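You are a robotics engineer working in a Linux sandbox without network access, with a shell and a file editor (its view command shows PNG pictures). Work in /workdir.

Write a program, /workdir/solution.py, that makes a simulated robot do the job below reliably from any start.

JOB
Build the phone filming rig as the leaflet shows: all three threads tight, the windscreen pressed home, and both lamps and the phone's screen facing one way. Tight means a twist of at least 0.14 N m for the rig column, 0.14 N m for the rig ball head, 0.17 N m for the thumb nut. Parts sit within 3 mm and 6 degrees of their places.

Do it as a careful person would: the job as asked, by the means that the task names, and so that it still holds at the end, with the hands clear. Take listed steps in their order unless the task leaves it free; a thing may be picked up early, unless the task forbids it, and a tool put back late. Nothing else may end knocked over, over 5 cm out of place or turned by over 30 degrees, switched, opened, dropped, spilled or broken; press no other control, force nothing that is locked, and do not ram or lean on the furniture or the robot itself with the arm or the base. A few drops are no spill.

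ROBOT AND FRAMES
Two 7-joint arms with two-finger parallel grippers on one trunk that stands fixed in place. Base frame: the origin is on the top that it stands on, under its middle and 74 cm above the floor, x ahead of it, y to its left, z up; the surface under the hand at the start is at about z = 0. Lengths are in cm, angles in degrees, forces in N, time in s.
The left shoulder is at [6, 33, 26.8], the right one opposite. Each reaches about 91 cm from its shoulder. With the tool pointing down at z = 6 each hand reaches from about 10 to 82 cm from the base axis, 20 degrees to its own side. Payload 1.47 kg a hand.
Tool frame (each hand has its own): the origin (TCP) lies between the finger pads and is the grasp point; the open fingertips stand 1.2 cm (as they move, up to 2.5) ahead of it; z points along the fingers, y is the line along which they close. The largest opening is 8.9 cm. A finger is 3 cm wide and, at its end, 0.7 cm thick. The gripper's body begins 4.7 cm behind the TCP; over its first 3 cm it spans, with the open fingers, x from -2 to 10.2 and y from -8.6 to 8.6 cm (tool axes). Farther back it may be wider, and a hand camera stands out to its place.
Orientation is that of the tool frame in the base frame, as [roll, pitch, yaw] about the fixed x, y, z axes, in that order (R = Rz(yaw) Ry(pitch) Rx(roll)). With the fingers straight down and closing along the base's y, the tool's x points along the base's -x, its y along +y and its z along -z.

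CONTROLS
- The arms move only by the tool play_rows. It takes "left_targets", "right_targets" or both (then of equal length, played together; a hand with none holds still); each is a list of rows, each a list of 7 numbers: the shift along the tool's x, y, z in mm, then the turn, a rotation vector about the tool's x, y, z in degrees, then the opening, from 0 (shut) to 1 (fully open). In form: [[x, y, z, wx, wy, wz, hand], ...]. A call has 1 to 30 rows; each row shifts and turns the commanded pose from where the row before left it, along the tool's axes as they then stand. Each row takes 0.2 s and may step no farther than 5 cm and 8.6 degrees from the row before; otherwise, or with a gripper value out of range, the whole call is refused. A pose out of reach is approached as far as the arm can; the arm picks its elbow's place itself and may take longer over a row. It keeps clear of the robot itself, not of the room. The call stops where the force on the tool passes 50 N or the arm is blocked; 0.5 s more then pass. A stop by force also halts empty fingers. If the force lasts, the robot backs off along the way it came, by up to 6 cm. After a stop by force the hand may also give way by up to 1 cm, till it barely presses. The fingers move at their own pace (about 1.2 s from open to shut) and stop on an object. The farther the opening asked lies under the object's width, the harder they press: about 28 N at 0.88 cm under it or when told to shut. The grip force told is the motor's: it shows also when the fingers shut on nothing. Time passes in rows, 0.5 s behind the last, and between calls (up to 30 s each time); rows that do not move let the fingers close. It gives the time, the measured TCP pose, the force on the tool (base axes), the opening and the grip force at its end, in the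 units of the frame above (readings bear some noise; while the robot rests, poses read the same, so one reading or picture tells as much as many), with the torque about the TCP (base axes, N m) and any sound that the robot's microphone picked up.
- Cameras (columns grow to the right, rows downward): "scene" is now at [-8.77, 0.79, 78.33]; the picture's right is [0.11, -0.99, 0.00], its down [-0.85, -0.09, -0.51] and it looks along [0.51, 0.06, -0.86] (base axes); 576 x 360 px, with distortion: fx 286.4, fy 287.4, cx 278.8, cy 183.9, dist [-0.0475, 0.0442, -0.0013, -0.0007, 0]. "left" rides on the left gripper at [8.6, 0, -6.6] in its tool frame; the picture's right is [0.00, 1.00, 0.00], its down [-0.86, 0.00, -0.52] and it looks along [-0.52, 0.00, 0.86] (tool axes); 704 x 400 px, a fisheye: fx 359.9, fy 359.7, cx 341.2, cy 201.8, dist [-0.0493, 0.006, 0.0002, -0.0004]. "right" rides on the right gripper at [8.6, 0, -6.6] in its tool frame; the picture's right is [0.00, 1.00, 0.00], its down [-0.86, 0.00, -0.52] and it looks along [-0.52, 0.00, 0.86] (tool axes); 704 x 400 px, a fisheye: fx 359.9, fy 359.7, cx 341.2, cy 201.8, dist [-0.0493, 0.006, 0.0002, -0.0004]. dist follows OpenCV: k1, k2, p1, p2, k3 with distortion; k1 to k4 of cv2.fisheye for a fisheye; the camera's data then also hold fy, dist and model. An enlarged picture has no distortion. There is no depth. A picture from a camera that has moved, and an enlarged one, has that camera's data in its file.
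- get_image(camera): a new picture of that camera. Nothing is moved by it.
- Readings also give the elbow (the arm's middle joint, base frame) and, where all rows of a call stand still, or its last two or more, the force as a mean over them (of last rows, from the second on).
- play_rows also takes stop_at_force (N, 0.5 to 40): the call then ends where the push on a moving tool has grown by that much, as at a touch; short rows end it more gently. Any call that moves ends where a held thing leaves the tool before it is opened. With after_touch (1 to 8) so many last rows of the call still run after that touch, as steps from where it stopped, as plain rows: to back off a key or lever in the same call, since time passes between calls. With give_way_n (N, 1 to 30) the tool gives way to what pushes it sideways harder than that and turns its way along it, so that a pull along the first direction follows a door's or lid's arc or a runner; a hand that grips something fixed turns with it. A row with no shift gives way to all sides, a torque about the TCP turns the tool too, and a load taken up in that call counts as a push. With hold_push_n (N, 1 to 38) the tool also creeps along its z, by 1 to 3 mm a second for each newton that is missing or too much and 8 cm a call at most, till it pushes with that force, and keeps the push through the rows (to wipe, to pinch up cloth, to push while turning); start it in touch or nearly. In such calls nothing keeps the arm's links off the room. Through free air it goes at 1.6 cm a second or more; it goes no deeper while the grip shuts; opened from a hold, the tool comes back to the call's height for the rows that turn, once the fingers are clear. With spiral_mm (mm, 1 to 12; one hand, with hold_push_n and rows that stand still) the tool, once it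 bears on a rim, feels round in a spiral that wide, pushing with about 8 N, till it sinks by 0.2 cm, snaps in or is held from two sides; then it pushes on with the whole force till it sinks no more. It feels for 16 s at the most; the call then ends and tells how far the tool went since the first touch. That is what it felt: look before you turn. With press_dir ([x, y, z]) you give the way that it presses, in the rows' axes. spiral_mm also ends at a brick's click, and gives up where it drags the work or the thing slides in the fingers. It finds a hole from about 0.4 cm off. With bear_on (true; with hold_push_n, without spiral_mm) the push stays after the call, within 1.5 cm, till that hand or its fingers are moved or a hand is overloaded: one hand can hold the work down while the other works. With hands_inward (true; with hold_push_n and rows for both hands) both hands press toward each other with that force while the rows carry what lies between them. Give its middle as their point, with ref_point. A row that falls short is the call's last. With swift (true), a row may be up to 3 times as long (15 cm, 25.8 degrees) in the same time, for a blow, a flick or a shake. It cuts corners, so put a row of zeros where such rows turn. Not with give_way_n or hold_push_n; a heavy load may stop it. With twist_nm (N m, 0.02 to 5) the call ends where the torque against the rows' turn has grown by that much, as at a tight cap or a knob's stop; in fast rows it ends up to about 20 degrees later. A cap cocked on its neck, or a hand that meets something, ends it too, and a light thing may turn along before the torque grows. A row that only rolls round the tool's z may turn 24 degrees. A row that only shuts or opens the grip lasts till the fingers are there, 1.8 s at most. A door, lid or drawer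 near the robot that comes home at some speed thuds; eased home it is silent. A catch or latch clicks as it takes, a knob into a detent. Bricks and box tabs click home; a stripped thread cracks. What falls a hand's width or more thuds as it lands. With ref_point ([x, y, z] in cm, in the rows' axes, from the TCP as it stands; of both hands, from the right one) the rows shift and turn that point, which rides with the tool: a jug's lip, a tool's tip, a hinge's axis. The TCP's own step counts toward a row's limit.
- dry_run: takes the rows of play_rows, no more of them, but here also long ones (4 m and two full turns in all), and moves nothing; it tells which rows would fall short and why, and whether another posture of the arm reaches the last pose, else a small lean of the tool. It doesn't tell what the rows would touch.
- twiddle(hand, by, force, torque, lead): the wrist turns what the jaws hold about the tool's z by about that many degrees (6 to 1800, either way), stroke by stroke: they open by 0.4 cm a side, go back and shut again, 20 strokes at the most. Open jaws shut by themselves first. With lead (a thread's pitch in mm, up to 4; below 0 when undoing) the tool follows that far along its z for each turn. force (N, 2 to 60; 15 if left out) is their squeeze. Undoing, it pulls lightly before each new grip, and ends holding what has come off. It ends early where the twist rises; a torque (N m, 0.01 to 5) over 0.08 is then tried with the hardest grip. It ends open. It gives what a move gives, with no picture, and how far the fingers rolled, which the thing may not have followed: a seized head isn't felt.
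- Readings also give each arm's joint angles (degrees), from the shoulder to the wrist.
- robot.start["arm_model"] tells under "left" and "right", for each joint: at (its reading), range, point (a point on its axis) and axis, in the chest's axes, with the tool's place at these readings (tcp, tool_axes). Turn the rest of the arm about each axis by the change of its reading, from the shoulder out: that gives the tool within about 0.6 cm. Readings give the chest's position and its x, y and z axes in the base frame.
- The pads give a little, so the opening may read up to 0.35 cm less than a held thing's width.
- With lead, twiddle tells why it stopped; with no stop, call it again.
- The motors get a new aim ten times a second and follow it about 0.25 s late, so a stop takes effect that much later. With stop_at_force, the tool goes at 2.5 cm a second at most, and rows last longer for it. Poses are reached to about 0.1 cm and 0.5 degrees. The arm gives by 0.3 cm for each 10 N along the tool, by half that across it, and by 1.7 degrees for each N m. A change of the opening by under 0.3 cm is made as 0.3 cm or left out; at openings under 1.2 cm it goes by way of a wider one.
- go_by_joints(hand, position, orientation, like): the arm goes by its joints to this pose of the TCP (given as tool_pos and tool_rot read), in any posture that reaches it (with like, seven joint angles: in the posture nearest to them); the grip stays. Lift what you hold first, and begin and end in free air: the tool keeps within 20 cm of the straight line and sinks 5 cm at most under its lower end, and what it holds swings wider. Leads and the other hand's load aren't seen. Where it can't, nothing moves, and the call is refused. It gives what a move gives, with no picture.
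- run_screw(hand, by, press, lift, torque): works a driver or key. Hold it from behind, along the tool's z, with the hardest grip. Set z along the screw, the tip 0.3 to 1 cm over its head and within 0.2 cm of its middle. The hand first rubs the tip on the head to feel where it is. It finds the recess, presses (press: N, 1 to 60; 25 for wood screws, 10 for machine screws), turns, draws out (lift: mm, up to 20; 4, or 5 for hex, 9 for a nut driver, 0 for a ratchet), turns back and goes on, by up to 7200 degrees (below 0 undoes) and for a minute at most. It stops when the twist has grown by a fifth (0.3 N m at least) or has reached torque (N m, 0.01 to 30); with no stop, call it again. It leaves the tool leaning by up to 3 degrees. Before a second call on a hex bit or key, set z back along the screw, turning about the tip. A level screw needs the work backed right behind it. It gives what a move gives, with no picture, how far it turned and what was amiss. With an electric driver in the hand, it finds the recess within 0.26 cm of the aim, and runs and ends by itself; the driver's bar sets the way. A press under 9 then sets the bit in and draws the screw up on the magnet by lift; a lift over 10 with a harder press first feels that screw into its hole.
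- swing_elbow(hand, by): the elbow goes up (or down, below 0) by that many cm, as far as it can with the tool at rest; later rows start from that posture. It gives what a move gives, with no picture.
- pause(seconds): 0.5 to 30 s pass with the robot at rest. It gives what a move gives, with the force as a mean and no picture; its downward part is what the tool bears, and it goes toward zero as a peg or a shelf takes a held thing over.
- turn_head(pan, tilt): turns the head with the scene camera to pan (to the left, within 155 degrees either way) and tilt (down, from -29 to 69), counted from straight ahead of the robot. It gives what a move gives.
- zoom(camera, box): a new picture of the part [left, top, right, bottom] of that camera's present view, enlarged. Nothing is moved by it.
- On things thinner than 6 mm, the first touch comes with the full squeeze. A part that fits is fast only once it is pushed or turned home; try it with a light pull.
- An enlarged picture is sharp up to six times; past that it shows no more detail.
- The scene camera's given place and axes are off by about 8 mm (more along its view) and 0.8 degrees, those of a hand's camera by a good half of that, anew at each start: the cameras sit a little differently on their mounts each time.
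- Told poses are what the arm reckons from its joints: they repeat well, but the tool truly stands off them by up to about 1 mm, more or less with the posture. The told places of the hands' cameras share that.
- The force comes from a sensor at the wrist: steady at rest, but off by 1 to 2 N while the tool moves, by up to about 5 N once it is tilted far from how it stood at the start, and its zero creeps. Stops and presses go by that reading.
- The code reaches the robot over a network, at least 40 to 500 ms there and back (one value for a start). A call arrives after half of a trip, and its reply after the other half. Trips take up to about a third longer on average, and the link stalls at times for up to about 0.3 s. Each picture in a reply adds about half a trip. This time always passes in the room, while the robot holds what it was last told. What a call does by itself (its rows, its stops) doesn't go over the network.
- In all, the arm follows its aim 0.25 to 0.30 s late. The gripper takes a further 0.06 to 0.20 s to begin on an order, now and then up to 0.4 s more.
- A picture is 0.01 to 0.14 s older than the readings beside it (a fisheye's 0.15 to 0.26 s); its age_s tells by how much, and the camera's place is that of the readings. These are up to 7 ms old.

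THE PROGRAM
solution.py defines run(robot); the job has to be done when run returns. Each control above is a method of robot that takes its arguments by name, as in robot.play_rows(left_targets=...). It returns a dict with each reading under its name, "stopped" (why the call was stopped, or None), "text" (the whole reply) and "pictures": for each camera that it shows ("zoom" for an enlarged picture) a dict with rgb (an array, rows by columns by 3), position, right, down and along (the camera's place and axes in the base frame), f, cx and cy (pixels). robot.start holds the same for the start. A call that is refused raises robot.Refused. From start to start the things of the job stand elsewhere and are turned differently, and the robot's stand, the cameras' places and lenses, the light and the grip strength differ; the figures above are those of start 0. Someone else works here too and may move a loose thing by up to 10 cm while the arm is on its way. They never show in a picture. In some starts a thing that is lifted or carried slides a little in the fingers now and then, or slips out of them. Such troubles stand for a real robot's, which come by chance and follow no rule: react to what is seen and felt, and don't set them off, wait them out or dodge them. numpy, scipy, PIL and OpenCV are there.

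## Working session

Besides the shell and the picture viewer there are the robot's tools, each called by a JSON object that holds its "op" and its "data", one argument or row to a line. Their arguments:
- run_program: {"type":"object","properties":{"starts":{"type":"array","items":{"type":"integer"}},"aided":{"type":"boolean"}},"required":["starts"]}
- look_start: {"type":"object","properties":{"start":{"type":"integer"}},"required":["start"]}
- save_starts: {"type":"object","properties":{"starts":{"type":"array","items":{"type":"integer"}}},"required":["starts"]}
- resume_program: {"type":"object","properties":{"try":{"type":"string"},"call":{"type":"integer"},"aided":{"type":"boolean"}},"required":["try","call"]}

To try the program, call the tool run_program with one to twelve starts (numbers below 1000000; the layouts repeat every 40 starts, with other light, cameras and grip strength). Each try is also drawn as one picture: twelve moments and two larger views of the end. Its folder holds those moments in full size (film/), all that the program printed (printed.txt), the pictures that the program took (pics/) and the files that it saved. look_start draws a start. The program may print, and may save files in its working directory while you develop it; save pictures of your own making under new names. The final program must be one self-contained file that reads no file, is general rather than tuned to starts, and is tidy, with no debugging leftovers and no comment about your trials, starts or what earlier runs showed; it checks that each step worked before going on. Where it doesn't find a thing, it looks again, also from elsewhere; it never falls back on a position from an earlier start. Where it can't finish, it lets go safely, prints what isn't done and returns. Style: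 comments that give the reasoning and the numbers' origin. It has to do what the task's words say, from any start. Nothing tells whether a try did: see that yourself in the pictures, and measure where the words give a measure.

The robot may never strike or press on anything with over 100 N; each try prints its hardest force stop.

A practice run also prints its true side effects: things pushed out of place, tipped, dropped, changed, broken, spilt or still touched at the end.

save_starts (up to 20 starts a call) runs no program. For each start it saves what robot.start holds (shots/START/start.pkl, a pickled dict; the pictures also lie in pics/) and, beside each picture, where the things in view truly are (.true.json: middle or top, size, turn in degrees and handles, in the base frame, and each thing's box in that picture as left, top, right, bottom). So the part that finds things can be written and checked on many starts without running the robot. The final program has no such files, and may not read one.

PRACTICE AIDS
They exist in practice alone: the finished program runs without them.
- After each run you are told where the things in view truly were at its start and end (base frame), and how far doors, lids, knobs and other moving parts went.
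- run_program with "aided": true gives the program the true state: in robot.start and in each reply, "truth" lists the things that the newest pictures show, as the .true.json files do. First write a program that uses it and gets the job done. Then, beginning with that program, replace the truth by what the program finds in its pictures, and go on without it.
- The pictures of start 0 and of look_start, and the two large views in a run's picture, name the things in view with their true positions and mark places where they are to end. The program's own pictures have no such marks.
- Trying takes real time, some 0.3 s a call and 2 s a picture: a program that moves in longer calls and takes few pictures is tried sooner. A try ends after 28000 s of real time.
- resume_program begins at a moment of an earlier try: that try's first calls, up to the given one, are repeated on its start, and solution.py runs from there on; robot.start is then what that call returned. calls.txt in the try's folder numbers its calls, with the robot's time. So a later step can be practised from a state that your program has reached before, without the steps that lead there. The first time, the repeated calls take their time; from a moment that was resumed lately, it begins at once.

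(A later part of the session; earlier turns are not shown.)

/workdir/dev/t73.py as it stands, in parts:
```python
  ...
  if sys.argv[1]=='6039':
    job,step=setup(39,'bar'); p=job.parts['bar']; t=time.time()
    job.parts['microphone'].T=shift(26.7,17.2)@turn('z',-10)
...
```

```bash
cd /workdir; cat src/60_handle.py src/65_mount.py
```

```text
# ---------------------------------------------------------------- taking, carrying and letting go

def corners(*bodies):
    return np.concatenate([apply(b.T, b.shape.all_corners) for b in bodies])


def measure(job, parts, views, sigma):
    """Fits parts that rest together.  `sigma`: along the table, upward, in lean and in yaw."""
    along, up, tilt, yaw = sigma
    body = joined(parts) if len(parts) > 1 else parts[0]
    others = [b for b in job.bodies() if b not in parts and all(b is not hand.held for hand in job.hands)]
    fit = Fit(views, body, others, pose(body.middle()), [along, along, up, tilt, tilt, yaw])
    note("measure", parts[-1].name, len(views), fit, fit.newest)
    return fit


def locate(job, parts, views, sigma, least):
    """Corrects the pose of these parts and of all that they carry, if the newest view bears it out."""
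    fit = measure(job, parts, views, sigma)
    if fit.newest < least or fit.count < 30:
        parts[-1].mistaken.append(parts[-1].T)
        raise Trouble(f"the {parts[-1].name} isn't where it was", parts[-1].middle())
    move_along([p for p in job.parts.values() if parts[0] in p.stack()], fit.T @ inv(parts[0].T))
    return fit.quality


def look_from_the_side(hand, part, tool):
    """A view of a part from over a pose of the tool, with the wrist rolled aside; in a list, empty if there is none."""
    roll = -hand.arm.roll_sense * np.sign(hand.arm.solve([tool], hand.q)[0][0, 6] or 1)  # away from the nearer limit
    poses = [tool @ shift(z=-extra) @ turn("z", a * roll) for a in (110, -110, 70, -70, 0) for extra in (4, 9)]
    return [hand.look(corners(part), 2)] if hand.go_to_first(poses) else []


def check_way_round(job, hand, part, views):
    """Some parts have much the same outline end for end or back to front, so the colours have to agree as well."""
    sightings = [Sighting(view, hand.table_colour, POST) for view in views]
    chart = Chart(sightings, [b for b in job.bodies() if b is not part])
    poses = [part.T, part.reversed()]
    if part.kind == "phone":  # only the lenses on its back tell which end is its top
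        back_shows = any(apply(inv(part.T), view.eye)[1] > 3 for view in views)
        poses[1:] = [part.flipped(axis) for axis in ("zy" if back_shows else "z")]
    (present, _), *others = (chart.confirm(part.shape, T) for T in poses)
    score, T = max(others, key=lambda found: found[0] or 0)
    note("way round", present, [s for s, _ in others])
    if score and score > (present or 1) + 0.04:
        part.T = T
        raise Trouble(f"the {part.name} is the other way round")


def feel_for_support(hand, grip):
    """Sets the fingertips so that, once shut, they end half a mm over what a flat part lies on."""
    advance = (fingertip(grip.width) - fingertip(grip.open)) * -hand.T[2, 2]
    hand.slide(shift(z=-advance - 0.8) @ hand.T, 0.04, stop_at_force=3)
    note("support", box_floor(hand.T, gripper_boxes(grip.open)[:2]), hand.rest())
    hand.go(shift(z=advance + 0.05) @ hand.T, 0.2)


def reach_for(job, move):
    """Brings the open jaws round a part.  One picture can't tell depth well, so it is first seen from two sides."""
    part, hand, grip = move.part, move.hand, move.grip
    hand.claim_room()
    hand.grip = grip
    hand.set_width(grip.open)
    before = grip.T @ shift(z=-retreat(part, grip))
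    views = look_from_the_side(hand, part, part.T @ before)
    doubt = 4 if part.askew else 1  # the table tells a part's height and lean better than a picture does
    roughly, finely = (0.6, 0.1 * doubt, doubt, part.yaw_for(0.4)), (0.2, 0.15, 0.5 * doubt, part.yaw_for(0.1))
    if views:
        locate(job, [part], views, roughly, 0.55)
    hand.travel(part.T @ before, move.q[0])
    views.append(hand.look(corners(part), 1.5))
    seen = locate(job, [part], views, finely if len(views) > 1 else roughly, 0.6)
    if part.kind == "phone" and part.failed or seen < 0.9 and (len(part.spins) == 1 or lean(part.T) > 45):
        check_way_round(job, hand, part, views)
    hand.go(part.T @ before)
    if not hand.approach(part.T @ grip.T, 0.5, 5):
        raise Trouble(f"the fingers met something at the {part.name}", part.middle())


def lift(hand, force):
    """Lifts the held part by 3 cm with at most this added force; whether it came.  If not, the hand goes back.

    A hand that was pulling already could raise the whole stand that way, so the load is weighed as well:
    the stand has over 16 N, the heaviest part 2.2 N, and the reading may be 5 N off.
    """
    start = hand.T
    if hand.slide(shift(z=3) @ start, 0.4, stop_at_force=force) and hand.force[2] > -10:
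        return True
    note("lift", hand.force, (hand.T - start)[:3, 3])
    hand.slide(start, 0.2)
    return False


def grasp(job, move):
    part, hand, grip = move.part, move.hand, move.grip
    reach_for(job, move)
    if grip.by_edges:
        feel_for_support(hand, grip)
    hand.set_width(0)
    note("width", hand.width, hand.reading("grip_force"), hand.force)
    if not grip.holds(hand.width):
        hand.set_width(grip.open)
        raise Trouble(f"the fingers missed the {part.name}", part.middle())


def take(job, move):
    """Grips a part and lifts it."""
    part, hand = move.part, move.hand
    grasp(job, move)
    hand.held, hand.origin = part, part.T
    hand.hold, hand.depth_error = inv(hand.T) @ part.T, None
    check_hold(job, hand)
    if not lift(hand, 12):
        raise Trouble(f"the {part.name} is caught on something", part.middle())


def look_from_head(job, hand):
    """The head's view of the held part over its seat, or None if the rig can't be made out in it.

    At the rig, the errors in that camera's told pose add up to as much as 3 cm.  So its picture is
    placed by the whole rig, and then by the part that has the seat.
    """
    rig = [part for part in job.parts.values() if part.fitted]
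    receiver = min(rig, key=lambda part: np.linalg.norm((part.middle() - hand.held.middle())[:2]))
    whole = View(job.robot.start["pictures"]["scene"], np.eye(4))
    uv, pad = whole.project(corners(hand.held, receiver)), 3.5 * whole.scale(receiver.middle())
    region = np.clip([uv.min(0) - pad, uv.max(0) + pad], 0, whole.size)
    if (region[1] - region[0]).min() < 2 * pad:
        return None
    picture = job.call("zoom", camera="scene", box=region.ravel().tolist())["pictures"]["zoom"]
    arms = joined([h.outline() for h in job.hands])
    view = View(picture, job.head_mount, joined([arms, hand.held]))

    def place(T, parts, sigma):
        view.T = T
        fit = measure(job, parts, [view], sigma)
        view.T = parts[0].T @ inv(fit.T) @ T
        return fit.quality > 0.65

    offsets = sorted(itertools.product(np.linspace(-3, 3, 5), repeat=2), key=np.linalg.norm)
    placed = any(place(T, rig, (0.8, 0.8, 0.6, 0.6)) for T in [view.T @ shift(*xy) for xy in offsets])
    if not (placed and place(view.T, [receiver], (0.15, 0.15, 0.05, 0.05))):
        return None
    job.head_mount, view.gripper = inv(view.told) @ view.T, arms
    return view


def check_hold(job, hand):
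    """Measures how the part sits in the fingers, in which it may have slid or tipped.

    The first picture is taken while the part's place is still known from two sides.  What that
    picture gets wrong in depth is taken out of the later ones.  The hand sees the phone and the
    filters edge on and can't tell a slide from a tilt, so over the rig the head looks at them too.
    """
    part = hand.held
    view = hand.look(corners(part), 1.5)
    body = Body(part.shape, part.T)
    if part.kind == "windscreen":  # the foam is squashed between the jaws
        squash = inv(hand.hold) @ np.diag([1, min(hand.width / hand.grip.width, 1), 1, 1]) @ hand.hold
        body.shape = Shape(*[(colour, apply(squash, c)) for colour, c in zip(part.shape.colours, part.shape.corners)])
    pads, others = hand.T @ shift(z=fingertip(hand.width) - 1), [b for b in job.bodies() if b is not part]
    face_on = part.name in RACK and part.T[2, 3] > job.parts["bar"].T[2, 3] and look_from_head(job, hand)
    if face_on:
        fit = Fit([view, face_on], body, others, pads, [0.4, 0.15, 0.7, 0.7, 4, 1.0])
        note("hold2", part.name, fit, fit.newest, [e.sure.sum() for e in fit.edges], hand.width)
        if min(fit.quality, fit.newest) > 0.7:
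            part.T, hand.hold = fit.T, inv(hand.T) @ fit.T
            return
    tips = (0.5, 0.5) if part.kind == "filter" and not hand.grip.by_edges else (1.5, 8)  # it hangs plumb under its tab
    rolls = 5 * abs(hand.hold[:3, 2]) * (part.kind == "microphone")  # its round neck can roll between the pads
    fit = Fit([view], body, others, pads, [0.2, 0.15, 0.25, *rolls + (0.7, tips[0], 1)])
    if fit.quality < 0.85:
        loose = Fit([view], body, others, pads, [0.5, 0.1, 0.6, *rolls + (0.7, tips[1], 1)])
        fit = loose if loose.quality > fit.quality + 0.05 else fit
    note("hold", part.name, fit, hand.depth_error, hand.width)
    if fit.quality < 0.5:  # nothing is learnt, and the sense of touch has to do
        return
    sight = unit(part.middle() - view.eye)
    if hand.depth_error is None:
        hand.depth_error = (apply(fit.T, part.shape.middle) - part.middle()) @ sight
    part.T = shift(*(-hand.depth_error * sight)) @ fit.T
    hand.hold = inv(hand.T) @ part.T


def open_hand(hand):
    hand.held = None
    hand.set_width(hand.grip.open)


def draw_back(hand, part):
    hand.go(hand.T @ shift(z=-retreat(part, hand.grip) - 1), 1.0)


def check_rest(job, hand, part):
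    """Checks that a part that has been let go is at its pose, to 3 mm and 4 degrees."""
    def is_off(fit):
        return (fit.quality < 0.55 or np.linalg.norm(apply(fit.T, part.shape.middle) - part.middle()) > 0.3
                or apart(fit.T, part.T)[1] > 4)

    views = [hand.look(corners(part), 2)]
    if is_off(measure(job, [part], views, (0.2, 0.2, 1, 2))):
        views += look_from_the_side(hand, part, hand.T)
        fit = measure(job, [part], views, (0.4, 0.4, 4, 4))
        if is_off(fit):
            part.T, part.lost = fit.T, fit.quality < 0.55
            raise Trouble(f"the {part.name} doesn't sit as it should", part.middle())


def put_down(job, hand, goal, posture):
    """Sets the held part on the table, or back where it was."""
    part = hand.held
    hand.travel(shift(z=5) @ goal @ inv(hand.hold), posture)
    check_hold(job, hand)
    tool = goal @ inv(hand.hold)
    if hand.approach(shift(z=0.6) @ tool, 0.5, 5):
        hand.slide(shift(z=-0.5) @ tool, 0.05, stop_at_force=2.5)
    elif goal is not hand.origin:
        raise Trouble("something is in the way on the table", goal[:3, 3])
    note("put down", (hand.T - tool)[:3, 3], hand.force)
    open_hand(hand)
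    part.T = goal
    if goal is not hand.origin:
        part.T, part.askew = shift(z=-corners(part)[:, 2].min()) @ goal, False
    draw_back(hand, part)
    if part.kind == "bar" and lean(goal) > 20:  # it has rolled on by itself
        part.lost = True
        look_again(job, part.middle())
    else:  # a round part that lies may roll a cm or so as the jaws open
        doubt = 0.8 if part.kind in ROUND and lean(goal) > 45 else 0.3
        locate(job, [part], [hand.look(corners(part), 1.2 + doubt)], (doubt, 0.1, 0.5, 3), 0.55)


def set_aside(job, hand):
    """Lowers the held part, just as it hangs, on any free spot that the hand can reach.  It may topple there."""
    part = hand.held
    lowered = shift(*-part.middle()[:2], 4 - corners(part)[:, 2].min()) @ hand.T
    poses = [spot @ turn("z", a) @ lowered for spot in free_spots(job, part) for a in range(0, 360, 60)]
    hand.go_to_first(poses + [hand.T])
    hand.slide(shift(z=-corners(part)[:, 2].min() - 1) @ hand.T, 0.15, stop_at_force=4)
    open_hand(hand)
    draw_back(hand, part)
    part.mistaken.append(part.T)


def drag(job, move):
    """Presses on a part with the shut fingers and draws it along.  Rubber holds better than the table does."""
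    part, hand = move.part, move.hand
    hand.claim_room()
    hand.set_width(0)
    tool = shift(z=0.7) @ part.T @ move.grip.T
    hand.travel(tool @ shift(z=-3), move.q[0])
    if hand.approach(tool, 0.5, 5) and not hand.slide(shift(z=-1.4) @ tool, 0.04, stop_at_force=3):
        before = hand.T
        hand.go(shift(z=-0.1) @ hand.T)  # some 4 N more, by the arm's give
        note("drag", hand.rest(), (hand.T - tool)[2, 3] + 0.7)
        hand.slide(shift(*(move.goal - part.T)[:2, 3]) @ hand.T, 0.5, stop_at_force=12)
        note("dragged", hand.rest(), (hand.T - before)[:3, 3])
        part.T = shift(*(hand.T - before)[:2, 3]) @ part.T
        hand.go(shift(z=0.8) @ hand.T)
    hand.go(hand.T @ shift(z=-4), 1.0)
    part.mistaken.append(part.T)
    look_again(job, part.middle())


def draw_along(job, move):
    """Grips a part and draws it over the table.  The force stays under what would shift the stand."""
    part, hand = move.part, move.hand
    grasp(job, move)
    before = hand.T
    hand.go(shift(z=0.2) @ before, 0.2)
    hand.slide(shift(*(move.goal - move.start)[:2, 3]) @ hand.T, 0.4, stop_at_force=6)
    note("drawn", hand.rest(), (hand.T - before)[:3, 3])
    part.T = shift(*(hand.T - before)[:2, 3]) @ part.T
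    open_hand(hand)
    draw_back(hand, part)
    part.mistaken.append(part.T)
    look_again(job, part.middle())


def line_up(job, step, move):
    """Brings the held part over its seat, both being measured with the same camera; gives its goal."""
    hand, receiver = move.hand, job.parts[step.on]
    # The screwed stand is one piece, and its wide foot tells best where its axis is.
    receivers = receiver.stack() if receiver.kind in ROUND + ("base",) else [receiver]
    spin, above, views = inv(upright(place_of(job, step))) @ move.goal, shift(z=step.entry + 0.8), []
    spin = turn("z", heading(spin[:3, 0]))
    for side in (1, -1):  # the held part hides what is right under it
        tool = above @ place_of(job, step) @ spin @ inv(hand.hold)
        if hand.go_to_first([tool @ shift(-4, side * y, -z) for y in (7, 4) for z in (2, 5, 8, 11)]):
            views.append(hand.look(corners(*receivers), 1.5))
            views[-1].gripper = joined([views[-1].gripper, move.part])
    if not views:
        raise NoWay(f"the {receiver.name} can't be looked at")
    sigma = {"bar": (0.25, 0.15, 0.2, 2.5), "lamp": (0.25, 0.15, 0.4, 2), "cradle": (0.25, 0.15, 0.4, 2),
             "microphone": (0.25, 0.15, 0.4, 2)}.get(receiver.kind, (0.3, 0.15, 0.02, 0.01))
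    locate(job, receivers, views, sigma, 0.5)
    goal = place_of(job, step) @ spin
    hand.travel(shift(z=1.6) @ above @ goal @ inv(hand.hold), move.q[1])  # it may have slid down by 2 cm
    check_hold(job, hand)
    return goal


# ---------------------------------------------------------------- fitting parts to the rig

GIVE = np.array([0.015, 0.015, 0.04])  # cm for each newton: the arm's give, and along the tool the pads' too
# Where to try next when a part bears on a rim.  The chamfers catch it from about 1 mm off.
PECKS = [shift(), *[shift(*turn("z", first + a)[:2, 0] * r)
                    for r, first in ((0.13, 90), (0.26, 45)) for a in (0, 180, 90, 270)]]
# Pitch in mm, and the twist in N m that the job asks for.
THREADS = {"column": (1.5, 0.14), "ball head": (1.5, 0.14), "nut": (1.25, 0.17)}
MOUTH = 0.75  # the threads take hold 5.5 to 7 mm over their seats; on its stud's rim a part stands 2 mm higher
EXTRA_TWIST = 0.06  # the wrist's reading is good to about 0.02 N m


def height_over(hand, goal):
    return (hand.T @ hand.hold)[2, 3] - goal[2, 3]


def touch_down(hand, goal, entry):
    """Lowers the held part, giving way to the side; gives the height over the goal at which it came to bear."""
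    free = hand.rest()

    def sink(to, step):
        drop = height_over(hand, goal) - to
        return drop <= 0 or hand.slide(shift(z=-drop) @ hand.T, step, stop_at_force=3)

    for _ in range(6):
        # The arm stops a quarter of a second late, so it creeps wherever a touch is likely.
        if sink(entry + 0.3, 0.2) and sink(entry - 0.5, 0.04) and sink(0.4, 0.12) and sink(-0.6, 0.04):
            break
        note("stop", height_over(hand, goal), hand.force - free)
        if height_over(hand, goal) < 0.45:
            break
        hand.go(shift(z=-0.12) @ hand.T)
        push = hand.rest() - free
        note("bears", height_over(hand, goal), push, hand.reading("wrist_torque"))
        if np.hypot(*push[:2]) > 0.7:
            hand.go(shift(*(push[:2] * GIVE[:2] + unit(push[:2]) * 0.02), 0.05) @ hand.T)
        elif push[2] > 2:
            break
    return height_over(hand, goal)


def pass_back_wall(hand, goal):
    """The cradle's back wall stands 8 mm higher than its sides.

    So the phone comes down in front of it, leans on it, and is guided by it into the slot.
    """
    for y, z in ((-0.25, 5.2), (-0.25, 4.4), (0.2, 4.4), (0.2, 3.4), (0, 3.4)):
        if not hand.slide(goal @ shift(0, y, z) @ inv(hand.hold), 0.07, stop_at_force=3):
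            return


def lower_in(job, hand, goal, entry, deep_enough=None):
    """Sinks the held part into its seat.  Where it bears too high, it is lifted and tried a little to the side.

    Heights are known to about 0.3 cm, and a part that is most of the way down a long slot slides home by itself.
    """
    deep_enough = deep_enough or max(0.4, entry / 5)
    for peck in PECKS:
        hand.slide(shift(z=entry + 0.5) @ goal @ peck @ inv(hand.hold), 0.5, stop_at_force=5)
        if hand.held.kind == "phone" and goal[2, 3] > 10:  # on the rig, and not back in the rack
            pass_back_wall(hand, goal @ peck)
        height = touch_down(hand, goal, entry)
        note("down", hand.held.name, height)
        if -0.45 < height < deep_enough:
            return
        hand.go(shift(z=entry + 1 - height) @ hand.T, 0.5)
        check_hold(job, hand)
    raise Trouble(f"the {hand.held.name} doesn't go into its seat", goal[:3, 3])


def set_in(job, step, hand, goal):
    """For the bar, the feet on their pegs, the filters and the phone: all rest in place by their weight."""
    part = hand.held
    if part.kind == "filter" and hand.grip.by_edges:
        lower_in(job, hand, goal, step.entry, LAST_SLIDE + 0.4)
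        hand.go(shift(z=0.15) @ hand.T)
    else:
        lower_in(job, hand, goal, step.entry)
    open_hand(hand)
    part.T = goal
    draw_back(hand, part)


def press_on(job, step, hand, goal):
    """Slips the windscreen over the microphone and presses it home with the shut fingers, till it snaps."""
    part = hand.held
    job.snapped = False
    lower_in(job, hand, goal, step.entry, step.entry - 1)
    hand.slide(goal @ inv(hand.hold), 0.1, stop_at_force=8)
    note("pushed", height_over(hand, goal), hand.force, job.snapped)
    open_hand(hand)
    draw_back(hand, part)
    hand.set_width(0)
    tip = goal @ shift(z=part.shape.all_corners[:, 2].max() + fingertip(0))
    home = pose(tip[:3, 3], hand.T[:3, :3])
    hand.go(shift(z=part.T[2, 3] - goal[2, 3] + 0.8) @ home, 0.5)
    if hand.slide(shift(z=-0.7) @ home, 0.1, stop_at_force=3):
        raise Trouble("the windscreen isn't on the microphone", goal[:3, 3])
    for force in (10, 17, 24, 31, 38):  # such a fit takes up to 35 N
        hand.play(np.zeros((12, 6)), hold_push_n=force)
        note("pressed", force, hand.T[2, 3] - home[2, 3], hand.force, job.snapped)
        if job.snapped:
            break
    hand.go(shift(z=4) @ home, 0.5)
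    part.T = goal
    hand.set_width(hand.grip.open)


# -- threads

def wind_back(hand, to):
    """Rolls the tool till the wrist's last joint stands `to` degrees clockwise of its middle."""
    by = to - hand.arm.roll_sense * math.degrees(hand.q[6])
    n = int(abs(by) / 20) + 1
    hand.play([[0, 0, 0, 0, 0, by / n]] * n)


def turn_held(hand, degrees, **options):
    """Turns the held part clockwise about its own axis."""
    n = math.ceil(degrees / 7)
    axis = upright(hand.T @ hand.hold)
    row = pose_twist(inv(hand.T) @ axis @ turn("z", -degrees / n) @ inv(axis) @ hand.T) * ROW_UNITS
    hand.play([row] * n, **options)


def holds_fast(hand, free):
    """Whether the held part resists a light pull.  `free` is the force on the tool when the part hangs in it.

    The arm has 1 mm of play and may be pushing as yet, so it rises in steps.  Each can add 6 N, and the
    base would lift at 15.
    """
    start = hand.T
    for _ in range(4):
        hand.go(shift(z=0.2) @ hand.T, 0.1)
        pull = (free - hand.rest())[2]
        note("pull", pull)
        if pull > 2:
            hand.go(start, 0.1)
            return True
    return False


def find_mouth(hand, goal, free):
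    """Sets the held part on its stud where it sinks deepest.  If it were turned on the rim, it would tip in the jaws."""
    heights = []

    def touch(peck):
        tool = goal @ peck @ inv(hand.hold)
        if (hand.slide(shift(z=max(heights, default=MOUTH) + 0.35) @ tool, 0.2, stop_at_force=3)
                and hand.slide(tool, 0.04, stop_at_force=3)):
            raise Trouble(f"the {hand.held.name} doesn't meet its stud", goal[:3, 3])
        note("touch", height_over(hand, goal), hand.force - free)
        return height_over(hand, goal)

    # After a miss the height as such isn't trusted, but only how it differs from spot to spot.
    low_enough = 0 if hand.held.failed else MOUTH
    for peck in PECKS:
        heights.append(touch(peck))
        if heights[-1] < max(low_enough, max(heights) - 0.12) or holds_fast(hand, free):
            return
        if heights[-1] > min(heights) + 0.12:
            break
    touch(PECKS[np.argmin(heights)])


def start_thread(hand, goal):
    """Gives the held part most of a turn under a light push, and tries with a pull whether it has caught."""
    wind_back(hand, -170)
    goal = goal @ turn("z", heading((inv(goal) @ hand.T @ hand.hold)[:3, 0]))
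    hand.go(shift(z=MOUTH + 1.5) @ goal @ inv(hand.hold), 0.5)  # clear of the stud, also if it hangs lower than it seems
    free = hand.rest()
    find_mouth(hand, goal, free)
    for _ in range(4):
        turn_held(hand, 80, hold_push_n=4)
        note("turn", height_over(hand, goal), hand.force - free, hand.reading("wrist_torque"), np.degrees(hand.q[6]))
    for _ in range(4):  # till the tool bears nothing, so that the part's axis is the thread's
        push = hand.rest() - free
        note("ease", push)
        if np.linalg.norm(push) < 1:
            break
        hand.go(shift(*push * GIVE) @ hand.T)
    if not holds_fast(hand, free):  # it may have tipped by now, so it is put back and gripped anew
        raise Trouble(f"the {hand.held.name}'s thread doesn't catch", goal[:3, 3])


def tighten(hand, twist):
    """Turns in small steps with the hardest grip till the wrist feels this twist; gives the most that it felt.

    The jaws slip over the nut's lobes, so they may have to turn by a whole lobe, 45 degrees, to bite.
    """
    def felt():
        hand.rest()
        return hand.reading("wrist_torque")[2]

    hand.set_width(hand.grip.width + 1)
    wind_back(hand, min(hand.arm.roll_sense * math.degrees(hand.q[6]) - 20, 90))
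    zero, twists = (felt() + felt()) / 2, []
    hand.set_width(0)
    if not hand.grip.holds(hand.width):
        return 0
    for _ in range(20):
        hand.play([[0, 0, 0, 0, 0, 3]])
        twists.append(felt() - zero)
        if min(twists[-2:]) > twist - 0.02 and twists[-1] >= twist:
            break
    note("twists", np.array(twists), hand.width, hand.reading("grip_force"), hand.force)
    return max(twists)


def stands_on_stud(job, step):
    """Whether a threaded part has been left on its stud, where it is at most 8 mm over its seat."""
    T = job.parts[step.part].T
    return step.part in THREADS and lean(T) < 10 and np.linalg.norm((T - place_of(job, step))[:3, 3]) < 1.5


def drive_home(job, step, hand):
    """Turns a part that stands on its stud, between the open jaws, till it is tight."""
    part = job.parts[step.part]
    pitch, asked = THREADS[part.name]
    hand.go(shift(*part.T[:3, 3]) @ shift(z=hand.grip.T[2, 3]) @ turn("z", heading(hand.T[:3, 0])) @ DOWN, 0.3)
    wind_back(hand, -90)
    part.T = place_of(job, step)
    for _ in range(4):  # four to five turns bring it home, and a call makes about three
        reply = hand.command("twiddle", hand=hand.side, by=1800, force=15, lead=pitch, torque=asked + 0.04)
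        hand.opening = hand.width / FULL_WIDTH
        note("twiddle", reply["text"].split("\n")[-3:], hand.T[2, 3] - part.T[2, 3] - hand.grip.T[2, 3])
        if reply["stopped"]:
            break
    twist = 0
    for _ in range(3):
        if twist < asked + EXTRA_TWIST / 2:
            twist = tighten(hand, asked + EXTRA_TWIST)
    open_hand(hand)
    draw_back(hand, part)
    if twist < asked:
        raise Trouble(f"the {part.name} doesn't get tight")
    print(f"The {part.name} is tight at {twist:.2f} N m.")


def screw_on(job, step, hand, goal):
    start_thread(hand, goal)
    open_hand(hand)
    drive_home(job, step, hand)


def find_bar_again(job, hand):
    """The bar turns along clockwise as the nut gets tight."""
    bar = job.parts["bar"]
    views, before = [hand.look(corners(job.parts["nut"]), 6)], bar.T
    for yaw in range(-8, -180, -14):
        bar.T = before @ turn("z", yaw)
        with contextlib.suppress(Trouble):
            locate(job, [bar], views, (0.1, 0.1, 0.1, 6), 0.7)
            return
    bar.T = before
```

```bash
cd /workdir/dev; sed -i "s/job,step=setup(39,'bar');/DEV['quiet']=True; job,step=setup(39,'bar');/" t73.py; timeout 570 python t73.py 6039 2>&1 | tail -5 | cut -c1-600; cat /tmp/c1.txt | cut -c1-250
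```

```text
0.02701800784030728
True 29.518754720687866  >mic:R3.4 >bar:R2.0 {drag 30.00} >bar:L10.4 bar:L1.7
39 bar 3 7 on up [-0.1  0.  -1. ] d6.0 OK 87s  >bar:R0.8 {draw 0.00} >bar:R10.6 >bar:L8.1 bar:L1.7
15 bar 0 1 on up [0. 0. 1.] d3.7 OK 40s  >bar:R0.7 {draw 0.00} bar:R1.6
15 bar 3 7 on up [ 0.1  0.  -1. ] d3.2 OK 83s  >bar:R0.6 {draw 25.00} >bar:L13.2 >bar:R11.8 bar:L1.2
39 nut 0 1 on up [0.7 0.  0.7] d6.8 FAIL 44s  {no hand can bring the nut to its place}
39 microphone 1 3 on up [-0.  -1.  -0.1] d6.2 FAIL 115s  >mic:L4.7 {drag 45.00} >mic:L1.8 {drag 30.00} >mic:L0.8 {drag 30.00} >mic:L0.8 {drag 30.00} {no hand can bring the microphone to its place} >mic:L0.8 {drag 30.00} >mic:L0.8 {drag 30.00} >mic:L0
```

```bash
cd /workdir; cat runs/048_start6039/printed.txt | head -30; ls runs/052_start6039 runs/048_start6039 | head -60; tail -5 runs/052_start6039/calls.txt | cut -c1-200; sed -n 440,500p runs/048_start6039/calls.txt | cut -c1-170; cat dev/devlib.py; nproc
```

```text
Fitting the column: the column isn't where it was.
The column is tight at 0.21 N m.
The ball head is tight at 0.24 N m.
Fitting the bar: the bar slipped.
Fitting the bar: no hand can bring the bar to its place.
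Fitting the bar: no hand can bring the bar to its place.
Fitting the bar: no hand can bring the bar to its place.
Fitting the bar: no hand can bring the bar to its place.
Fitting the bar: no hand can bring the bar to its place.
Fitting the bar: no hand can bring the bar to its place.
Not done: bar, nut, lamp 1, cradle, microphone, lamp 2, windscreen, white filter, phone, orange filter.
runs/048_start6039:
calls.txt
film
film.png
pics
printed.txt
solution.py

runs/052_start6039:
calls.txt
ck_ballhead.pkl
ck_bar.pkl
ck_column.pkl
ck_cradle.pkl
ck_lamp1.pkl
ck_lamp2.pkl
ck_microphone.pkl
ck_nut.pkl
ck_orangefilter.pkl
ck_phone.pkl
ck_whitefilter.pkl
ck_windscreen.pkl
film
film.png
legs.txt
log.txt
p0008.pkl
p0011.pkl
p0015.pkl
p0018.pkl
p0024.pkl
p0027.pkl
p0031.pkl
p0034.pkl
p0040.pkl
p0043.pkl
p0046.pkl
p0049.pkl
p0052.pkl
p0055.pkl
p0058.pkl
p0061.pkl
p0067.pkl
p0070.pkl
p0073.pkl
p0076.pkl
p0079.pkl
p0082.pkl
p0085.pkl
p0088.pkl
p0095.pkl
p0099.pkl
p0105.pkl
p0111.pkl
p0119.pkl
p0126.pkl
p0130.pkl
p0136.pkl
p0140.pkl
p0143.pkl
999 1679.9 s play_rows
1000 1681.0 s pause
1001 1681.0 s zoom
1002 1683.7 s go_by_joints
1003 1685.4 s go_by_joints
440 833.9 s go_by_joints
441 834.9 s pause
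442 835.0 s zoom
443 848.5 s play_rows
444 850.0 s go_by_joints
445 851.0 s pause
446 851.0 s zoom
447 853.4 s go_by_joints
448 854.4 s pause
449 854.5 s zoom
450 856.0 s go_by_joints
451 857.0 s pause
452 857.1 s zoom
453 870.4 s play_rows
454 871.9 s go_by_joints
455 873.0 s pause
456 873.0 s zoom
457 875.1 s go_by_joints
458 876.2 s pause
459 876.3 s zoom
460 877.8 s go_by_joints
461 878.9 s pause
462 878.9 s zoom
463 891.9 s play_rows
464 893.4 s go_by_joints
465 894.5 s pause
466 894.5 s zoom
467 896.7 s go_by_joints
468 897.7 s pause
469 897.9 s zoom
470 899.4 s go_by_joints
471 900.5 s pause
472 900.5 s zoom
473 902.7 s go_by_joints
474 904.3 s go_by_joints

import pickle,base64,zlib,time
np.set_printoptions(suppress=True,linewidth=250)
DEV=dict(n=0,t=0,limit=3000,save=True,quiet=False)
LOG=[]
def note(*a):
    o=[]
    for x in a:
        if isinstance(x,Fit): o.append('q%.2f n%d '%(x.quality,x.count)+(str(np.concatenate([x.moved[:3],np.degrees(x.moved[3:])]).round(2)) if hasattr(x,'moved') else ''))
        elif isinstance(x,np.ndarray): o.append(str(x.round(2)))
        elif isinstance(x,float): o.append('%.2f'%x)
        else: o.append(str(x))
    line='[%d %.0f] '%(DEV['n'],DEV['t'])+' '.join(' '.join(o).split())
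    if DEV['save']: open('log.txt','a').write(line+'\n')
    elif not DEV['quiet']: print(line)
    LOG.append(line)
_print=print
def print(*a,**k):
    if DEV['save']: note('PRINT',*a)
    _print(*a,**k)
_call=Job.call
def dev_call(s,name,**kw):
    Q0=[np.degrees(h.q).round(1).tolist() for h in s.hands]
    try: r=_call(s,name,**kw)
    except s.robot.Refused as e:
        note('REFUSED',name,e,*([kw['hand'],np.degrees(s.hands[kw['hand']=='right'].q),np.array(kw['like']),np.array(kw['position'])] if name=='go_by_joints' else []))
        if name=='go_by_joints' and DEV['save']: open('legs.txt','a').write(repr((0,kw['hand'],[np.degrees(h.q).round(1).tolist() for h in s.hands],kw['like']))+'\n')
        raise
    if name=='go_by_joints' and DEV['save']: open('legs.txt','a').write(repr((1,kw['hand'],Q0,kw['like'],r[kw['hand']+'_joint angles']))+'\n')
    DEV['n']+=1
    if DEV['n']>DEV['limit']: raise SystemExit('dev call limit')
    DEV['t']=r.get('t',DEV['t'])
    if r.get('stopped') and 'changed by as much' not in r['stopped']: note('stopped:',r['stopped'])
    for l in r['text'].splitlines():
        if l.startswith('heard'): note(l)
    if DEV['save'] and 'zoom' in r.get('pictures',{}):
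        pic=r['pictures']['zoom']; h=s.hands[kw['camera']=='right']
        pickle.dump(dict(pic={k:v for k,v in pic.items() if k!='rgb'},jpg=cv2.imencode('.jpg',pic['rgb'][...,::-1],[1,96])[1],T=h.T,width=h.width,side=h.side,mount=h.mount,q=[g.q for g in s.hands],
            parts={n:p.T for n,p in s.parts.items() if not p.lost},held=h.held and h.held.name),open('p%04d.pkl'%DEV['n'],'wb'))
    return r
Job.call=dev_call
def checkpoint(job,name):
    if not DEV['save']: return
    d=dict(n=DEV['n'],start={k:v for k,v in job.robot.start.items() if k in('arm_model','chest position','chest axes')},lens={h.side:{k:(v if k!='rgb' else v.shape) for k,v in h.lens.items()} for h in job.hands},
        readings={k:v for k,v in job.readings.items() if k not in('pictures','truth','text','arm_model')},
        parts={n:(p.T,p.on and p.on.name,p.lost) for n,p in job.parts.items()},fixed=[b.T for b in job.fixed],job={k:getattr(job,k) for k in('table','floor','calibrated','bar_yaw','done')},
        hands=[{k:getattr(h,k) for k in('T','bias','mount','opening','table_colour')} for h in job.hands])
    pickle.dump(d,open('ck_%s.pkl'%name.replace(' ',''),'wb')); note('checkpoint',name)
def restore(robot,blob):
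    d=pickle.loads(zlib.decompress(base64.b64decode(blob)))
    class Rb:
        def __getattr__(s,k): return getattr(robot,k)
    rb=Rb(); rb.start={**d['readings'],**d['start'],'pictures':{s:{**l,'rgb':np.zeros(l['rgb'],np.uint8)} for s,l in d['lens'].items()}}
    job=Job(rb); DEV['n']=d['n']; job.__dict__.update(d['job'])
    for n,(T,on,lost) in d['parts'].items(): p=job.parts[n]; p.T,p.on,p.lost=T,on and job.parts[on],lost
    job.fixed=[Body(s,T) for s,T in zip((LEAFLET,EMPTY_RACK,PARTITION),d['fixed'])]
    for h,s in zip(job.hands,d['hands']):
        h.__dict__.update(s)
        if h.table_colour[0]>20: h.table_colour=colour_measures(h.table_colour)
    return job
View.rgb=property(lambda s:s.smooth)
2
```

```bash
cd /workdir; grep -n "checkpoint\|SHIFT\|FIT\|PRINT" runs/052_start6039/log.txt | cut -c1-170 | head -40; cut -d' ' -f1,4 runs/052_start6039/calls.txt | head -480 > /tmp/x1; cut -d' ' -f1,4 runs/048_start6039/calls.txt > /tmp/x2; diff /tmp/x1 /tmp/x2 | head -20; cat src/48_survey.py
```

```text
18:[88 119] checkpoint column
19:[88 119] SHIFT column left 2.12 [50.5 5.5]
27:[119 176] FIT column right 0.04 2.40 [[ 41. 34. 0. 99. 0. 47. 11.] [ 57. 30. -0. 101. 0. 48. -3.]]
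45:[184 335] PRINT The column is tight at 0.21 N m.
47:[186 336] checkpoint ball head
48:[186 336] SHIFT ball head left 2.91 [50. 38.5]
56:[215 381] FIT ball head left 0.08 3.95 [[ -7. 11. 0. 134. 1. 36. -9.] [ 29. -14. -0. 146. 0. 48. -1.]]
124:[358 593] PRINT Fitting the ball head: the ball head's thread doesn't catch.
126:[361 601] PRINT While recovering: the ball head slipped.
136:[372 613] checkpoint ball head
137:[372 613] FIT ball head left 0.06 3.95 [[ -2. 3. -0. 143. 0. 33. -2.] [ 29. -14. -0. 146. -0. 48. -1.]]
169:[453 803] PRINT The ball head is tight at 0.24 N m.
171:[455 804] checkpoint bar
172:[455 804] SHIFT windscreen left 3.90 [52.63 31.49]
180:[483 851] SHIFT windscreen left 3.35 [49.5 48.5]
188:[513 897] FIT bar left 2.55 2.80 [[-44. -11. 0. 170. 0. 21. -82.] [ 29. -17. 0. 144. 0. 52. -64.]]
198:[551 948] checkpoint nut
199:[551 948] FIT nut right 0.79 2.40 [[ 77. 16. 0. 134. -0. 30. 16.] [ 57. 23. -0. 94. 0. 63. -33.]]
219:[640 1168] PRINT The nut is tight at 0.28 N m.
222:[644 1170] checkpoint lamp 1
223:[644 1170] FIT lamp 1 left 2.47 2.80 [[ 81. -3. -0. 151. -0. 32. 88.] [ 6. -24. -0. 141. -0. 62. 84.]]
233:[684 1227] checkpoint cradle
234:[684 1227] FIT cradle left 0.20 0.42 [[ 71. 3. -0. 142. 0. 35. -21.] [ 19. -23. 0. 139. 0. 63. -82.]]
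244:[723 1280] checkpoint microphone
245:[723 1280] FIT microphone right 0.23 1.90 [[ 67. 25. 0. 110. -0. 44. -103.] [ 54. 9. 0. 106. -0. 65. -115.]]
255:[763 1338] checkpoint lamp 2
256:[763 1338] FIT lamp 2 right 0.65 5.80 [[ 29. 28. 0. 108. -0. 44. 36.] [ 50. -4. 0. 123. -0. 61. -119.]]
266:[801 1388] checkpoint windscreen
267:[801 1388] FIT windscreen left 0.37 3.40 [[-20. 17. 0. 130. 0. 33. 11.] [ 38. -17. -0. 132. 0. 64. -33.]]
280:[847 1457] checkpoint white filter
281:[847 1457] FIT white filter left 2.04 0.30 [[ 59. 35. -0. 92. 0. 53. -31.] [ 5. -27. 0. 139. 0. 68. -96.]]
287:[862 1476] PRINT Fitting the white filter: the white filter slipped.
295:[876 1494] checkpoint white filter
296:[876 1494] FIT white filter left 4.11 0.30 [[ 56. 38. 0. 87. 5. 59. 143.] [ 7. -27. 0. 139. -3. 68. 87.]]
308:[919 1563] checkpoint phone
309:[919 1563] FIT phone left 0.23 0.86 [[ 53. 41. 0. 71. -0. 68. -37.] [ 18. -25. 0. 126. 0. 79. -83.]]
321:[961 1624] checkpoint orange filter
322:[961 1624] FIT orange filter right 1.79 0.30 [[ 21. -4. 0. 147. 0. 37. -69.] [ 51. -6. -0. 120. -0. 66. -27.]]
334:[1003 1685] PRINT The rig is built.
101,106c101,106
< 101 dry_run
< 102 play_rows
< 103 play_rows
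< 104 pause
< 105 zoom
< 106 play_rows
---
> 101 go_by_joints
> 102 pause
> 103 zoom
> 104 go_by_joints
> 105 pause
> 106 zoom
108,114c108,114
< 108 go_by_joints
< 109 go_by_joints
< 110 pause
< 111 zoom
< 112 dry_run


# ---------------------------------------------------------------- surveying the table

# Where the left camera looks down from; the right one mirrors it.  At this height the gripper
# passes over the leaflet and the partition, and the views overlap on all of the table.
STATIONS = ((14, 68, 52), (34, 44, 52), (36, 10, 52), (20, 12, 52))
MORE_STATIONS = ((24, 56, 50), (46, 28, 50), (44, -8, 50), (26, -6, 50), (14, 14, 50))
# The big things come first, so that a small one is not taken for a piece of them.
BY_SIZE = ("bar", "phone", "lamp 1", "lamp 2", "cradle", "ball head", "microphone", "column", "windscreen",
           "orange filter", "white filter", "nut")
# What a part may fall onto: the table, the rack, the base or a filter's slot, and the phone's slot.
LEVELS = (0, 2.6, 1.6, 0.6)


def tour(job, stations):
    """Wide pictures from both hands, each as (hand, view, the robot's balls)."""
    shots = []
    for hand, side in zip(job.hands, (1, -1)):
        hand.set_width(FULL_WIDTH)
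        for x, y, z in stations:
            shot = hand.look_down([(x, side * y, z)])
            if shot:
                shots.append((hand, *shot))
    return shots


def sightings_of(shots):
    """Shots as sightings, by the cameras' mounts as they are known by now."""
    for hand, view, _ in shots:
        view.T = view.told @ hand.mount
        if hand.table_colour is None:
            hand.table_colour = table_colour([v for h, v, _ in shots if h is hand])
    return [Sighting(view, hand.table_colour, balls) for hand, view, balls in shots]


def map_table(job, sightings):
    """The grid points within the outline of the bare table, but for those under the robot."""
    bare = cv2.morphologyEx((Chart(sightings, []).layer(0)[1] > 0.8).astype(np.uint8), cv2.MORPH_OPEN, np.ones((3, 3)))
    _, labels, stats, _ = cv2.connectedComponentsWithStats(bare)
    largest = labels == 1 + stats[1:, cv2.CC_STAT_AREA].argmax()
    table = cv2.fillConvexPoly(np.zeros_like(bare), cv2.convexHull(cv2.findNonZero(largest.astype(np.uint8))), 1) > 0
    for foot in [np.zeros(3)] + [hand.arm.shoulder for hand in job.hands]:
        table &= np.linalg.norm(GRID - foot[:2], axis=2) > 8
    return table


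def partition_behind(leaflet, table):
    """The partition stands along that edge of the table which the leaflet has its back to."""
    points = np.concatenate([GRID[table], apply(leaflet.T, leaflet.shape.all_corners)[:, :2]])
    middle, back = points.mean(0), heading(leaflet.T[:3, 1])
    distance, yaw = min((((points - middle) @ turn("z", a)[:2, 0]).max(), a) for a in back + np.arange(-20, 21))
    return Body(PARTITION, shift(*middle) @ turn("z", yaw - 90) @ shift(y=distance))


def find_furniture(job, sightings):
    """Finds the leaflet, the partition, the base and the rack with its things; whether all were there."""
    job.table, job.fixed = map_table(job, sightings), []
    full_rack = joined([Body(EMPTY_RACK, np.eye(4))] + [Body(SHAPES[name], T) for name, T in RACK.items()]).shape
    found = []
    for shape, spins in ((LEAFLET, 1), (SHAPES["base"], 360), (full_rack, 1)):
        chart = Chart(sightings, found[:], ~job.table)
        if job.calibrated:
            score, T = chart.find(shape, [np.eye(4)], spins)
        else:  # the views may be a cm apart as yet, so that only the colours count
            score, T = chart.guesses(shape, np.eye(4), 360 / spins, 1)[0]
            score -= 0.5
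        note("furniture", score, T[:2, 3] if T is not None else None)
        if score < 0.35:
            return False
        found.append(Body(shape, on_table(T)))
    leaflet, base, rack = found
    if leaflet.T[:2, 1] @ (leaflet.T - base.T)[:2, 3] < 0:  # it faces the work
        leaflet.T = leaflet.T @ turn("z", 180)
    if job.calibrated:
        leaflet.T = Chart(sightings, [base, rack]).climb(LEAFLET, leaflet.T)
    job.fixed = [leaflet, Body(EMPTY_RACK, rack.T), partition_behind(leaflet, job.table)]
    for name, T in {"base": base.T, **{name: rack.T @ T for name, T in RACK.items()}}.items():
        job.parts[name].T, job.parts[name].lost = T, False
    return True


def search(job, sightings, least, fallen=False):
    """Looks for the lost parts in these sightings; whether none is left."""
    off_table = cv2.dilate(job.table.astype(np.uint8), np.ones((17, 17))) == 0  # shadows can eat into its outline
    for part in (job.parts[name] for name in BY_SIZE):
        if part.lost:
            far = 0.008 * np.linalg.norm(GRID - part.middle()[:2], axis=2) if fallen else 0  # it seldom rolls far
            chart = Chart(sightings, job.bodies(), off_table + far, part.mistaken)
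            poses = [shift(z=z) @ T for z in (LEVELS if fallen else [0]) for T in part.rests]
            score, T = chart.find(part.shape, poses, 360 if part.kind in ROUND else len(part.spins))
            note("search", part.name, score, T[:3, 3] if T is not None else None, lean(T) if T is not None else None)
            part.askew = fallen and (score < 0.75 or apply(T, part.shape.all_corners)[:, 2].min() > 0.35)
            if fallen and score < 0.85:
                loose, askew = chart.find_askew(part.shape, poses)
                note("askew", loose, apply(askew, part.shape.middle), askew[2, :3])
                if loose > score + 0.08:  # with more freedom any fit gets a little better
                    score, T, part.askew = loose, askew, True
            if score <= least:
                continue
            if part.kind == "phone" and T[2, 1] < 0.5:
                # Its screen looks the same from both ends.  It topples over its lower edge, or else keeps its heading.
                T = min(T, Body(part.shape, T).flipped("y"),
                        key=lambda A: np.linalg.norm((A - part.T)[:3, 3]) - 10 * A[:3, 2] @ part.T[:3, 2])
            part.T, part.lost, part.on = T, False, None
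    return not any(part.lost for part in job.parts.values())


def survey(job):
    """Finds all things, and calibrates both cameras on the way."""
    job.floor = 36  # the partition's height, until it is known where things stand
    for hand in job.hands:
        hand.go(shift(z=max(job.floor + 8 - hand.T[2, 3], 1)) @ hand.T, 3.5)
    shots = tour(job, STATIONS)
    if not find_furniture(job, sightings_of(shots)):
        shots += tour(job, MORE_STATIONS)
        if not find_furniture(job, sightings_of(shots)):
            raise Trouble("the leaflet, the base or the rack can't be found")
    job.floor = 6  # the fingertips then pass over the parts, which are not known yet
    base = job.parts["base"]
    for hand in job.hands:
        hand.claim_room()
        calibrate(hand, base, [b for b in job.bodies() if b is not base])
    job.calibrated, sightings = True, sightings_of(shots)
    if not (find_furniture(job, sightings) and search(job, sightings, 0.6)):
        sightings = sightings_of(shots + tour(job, MORE_STATIONS))
        if not find_furniture(job, sightings):
            raise Trouble("the leaflet, the base or the rack can't be found")
        search(job, sightings, 0.45)
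    job.floor = 0


def review(job, sightings):
    """Checks that the rig and the parts are where they were; gives the parts that are not."""
    present = [part for part in job.parts.values() if not part.lost]
    missed = [part for part in present if any(T is part.T for T in part.mistaken)]  # by a close look
    rig = [part for part in present if part.fitted]
    whole = joined(rig)
    chart = Chart(sightings, [b for b in job.bodies() if b not in rig], ~job.table)
    score, T = chart.confirm(whole.shape, whole.T)
    note("review rig", score)
    if score is not None and score < 0.5:
        score, T = max((score, T), chart.find(whole.shape, [np.eye(4)], 1 if job.parts["bar"].fitted else 360),
                       key=lambda found: found[0])
    if score is not None and score > 0.4:
        move_along(rig, on_table(T) @ inv(whole.T))
    gone = [part for part in missed if not part.fitted]
    for part in present:
        # Of the rig, only what sits on a peg can come off.  The rack's things are too thin to be sure of from above.
        if part.on is job.parts["bar"] if part.fitted else part not in missed and part.name not in RACK:
            score, T = Chart(sightings, [b for b in job.bodies() if b is not part]).confirm(part.shape, part.T)
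            note("review", part.name, score)
            if score is not None and score < 0.35 and (part in missed or not part.fitted):
                gone.append(part)
    return gone


def look_again(job, point):
    """Looks round a point for what has been moved or dropped, and then, if need be, all over the table."""
    hand = min(job.hands, key=lambda h: abs(np.linalg.norm((point - h.arm.shoulder)[:2]) - 42))
    hand.set_width(FULL_WIDTH)
    way = pose(point * [1, 1, 0]) @ turn("z", heading(point - hand.arm.shoulder))
    near = [hand.look_down([apply(way, (x * share, y * share, z)) for share in (1, 0.4) for z in (42, 52)])
            for x, y in ((-8, 14), (-8, -14), (8, 0))]
    shots, doubtful = [(hand, *shot) for shot in near if shot], set()
    for stations, least in (((), 0.6), (STATIONS, 0.55), (MORE_STATIONS, 0.4)):
        shots += tour(job, stations) if stations else []
        if shots:
            sightings = sightings_of(shots)
            for part in review(job, sightings):
                part.lost = True
                doubtful.add(part)
            if search(job, sightings, least, fallen=True):
                return
    for part in doubtful:  # it is nowhere else, so a close look will tell
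        part.lost = False
```

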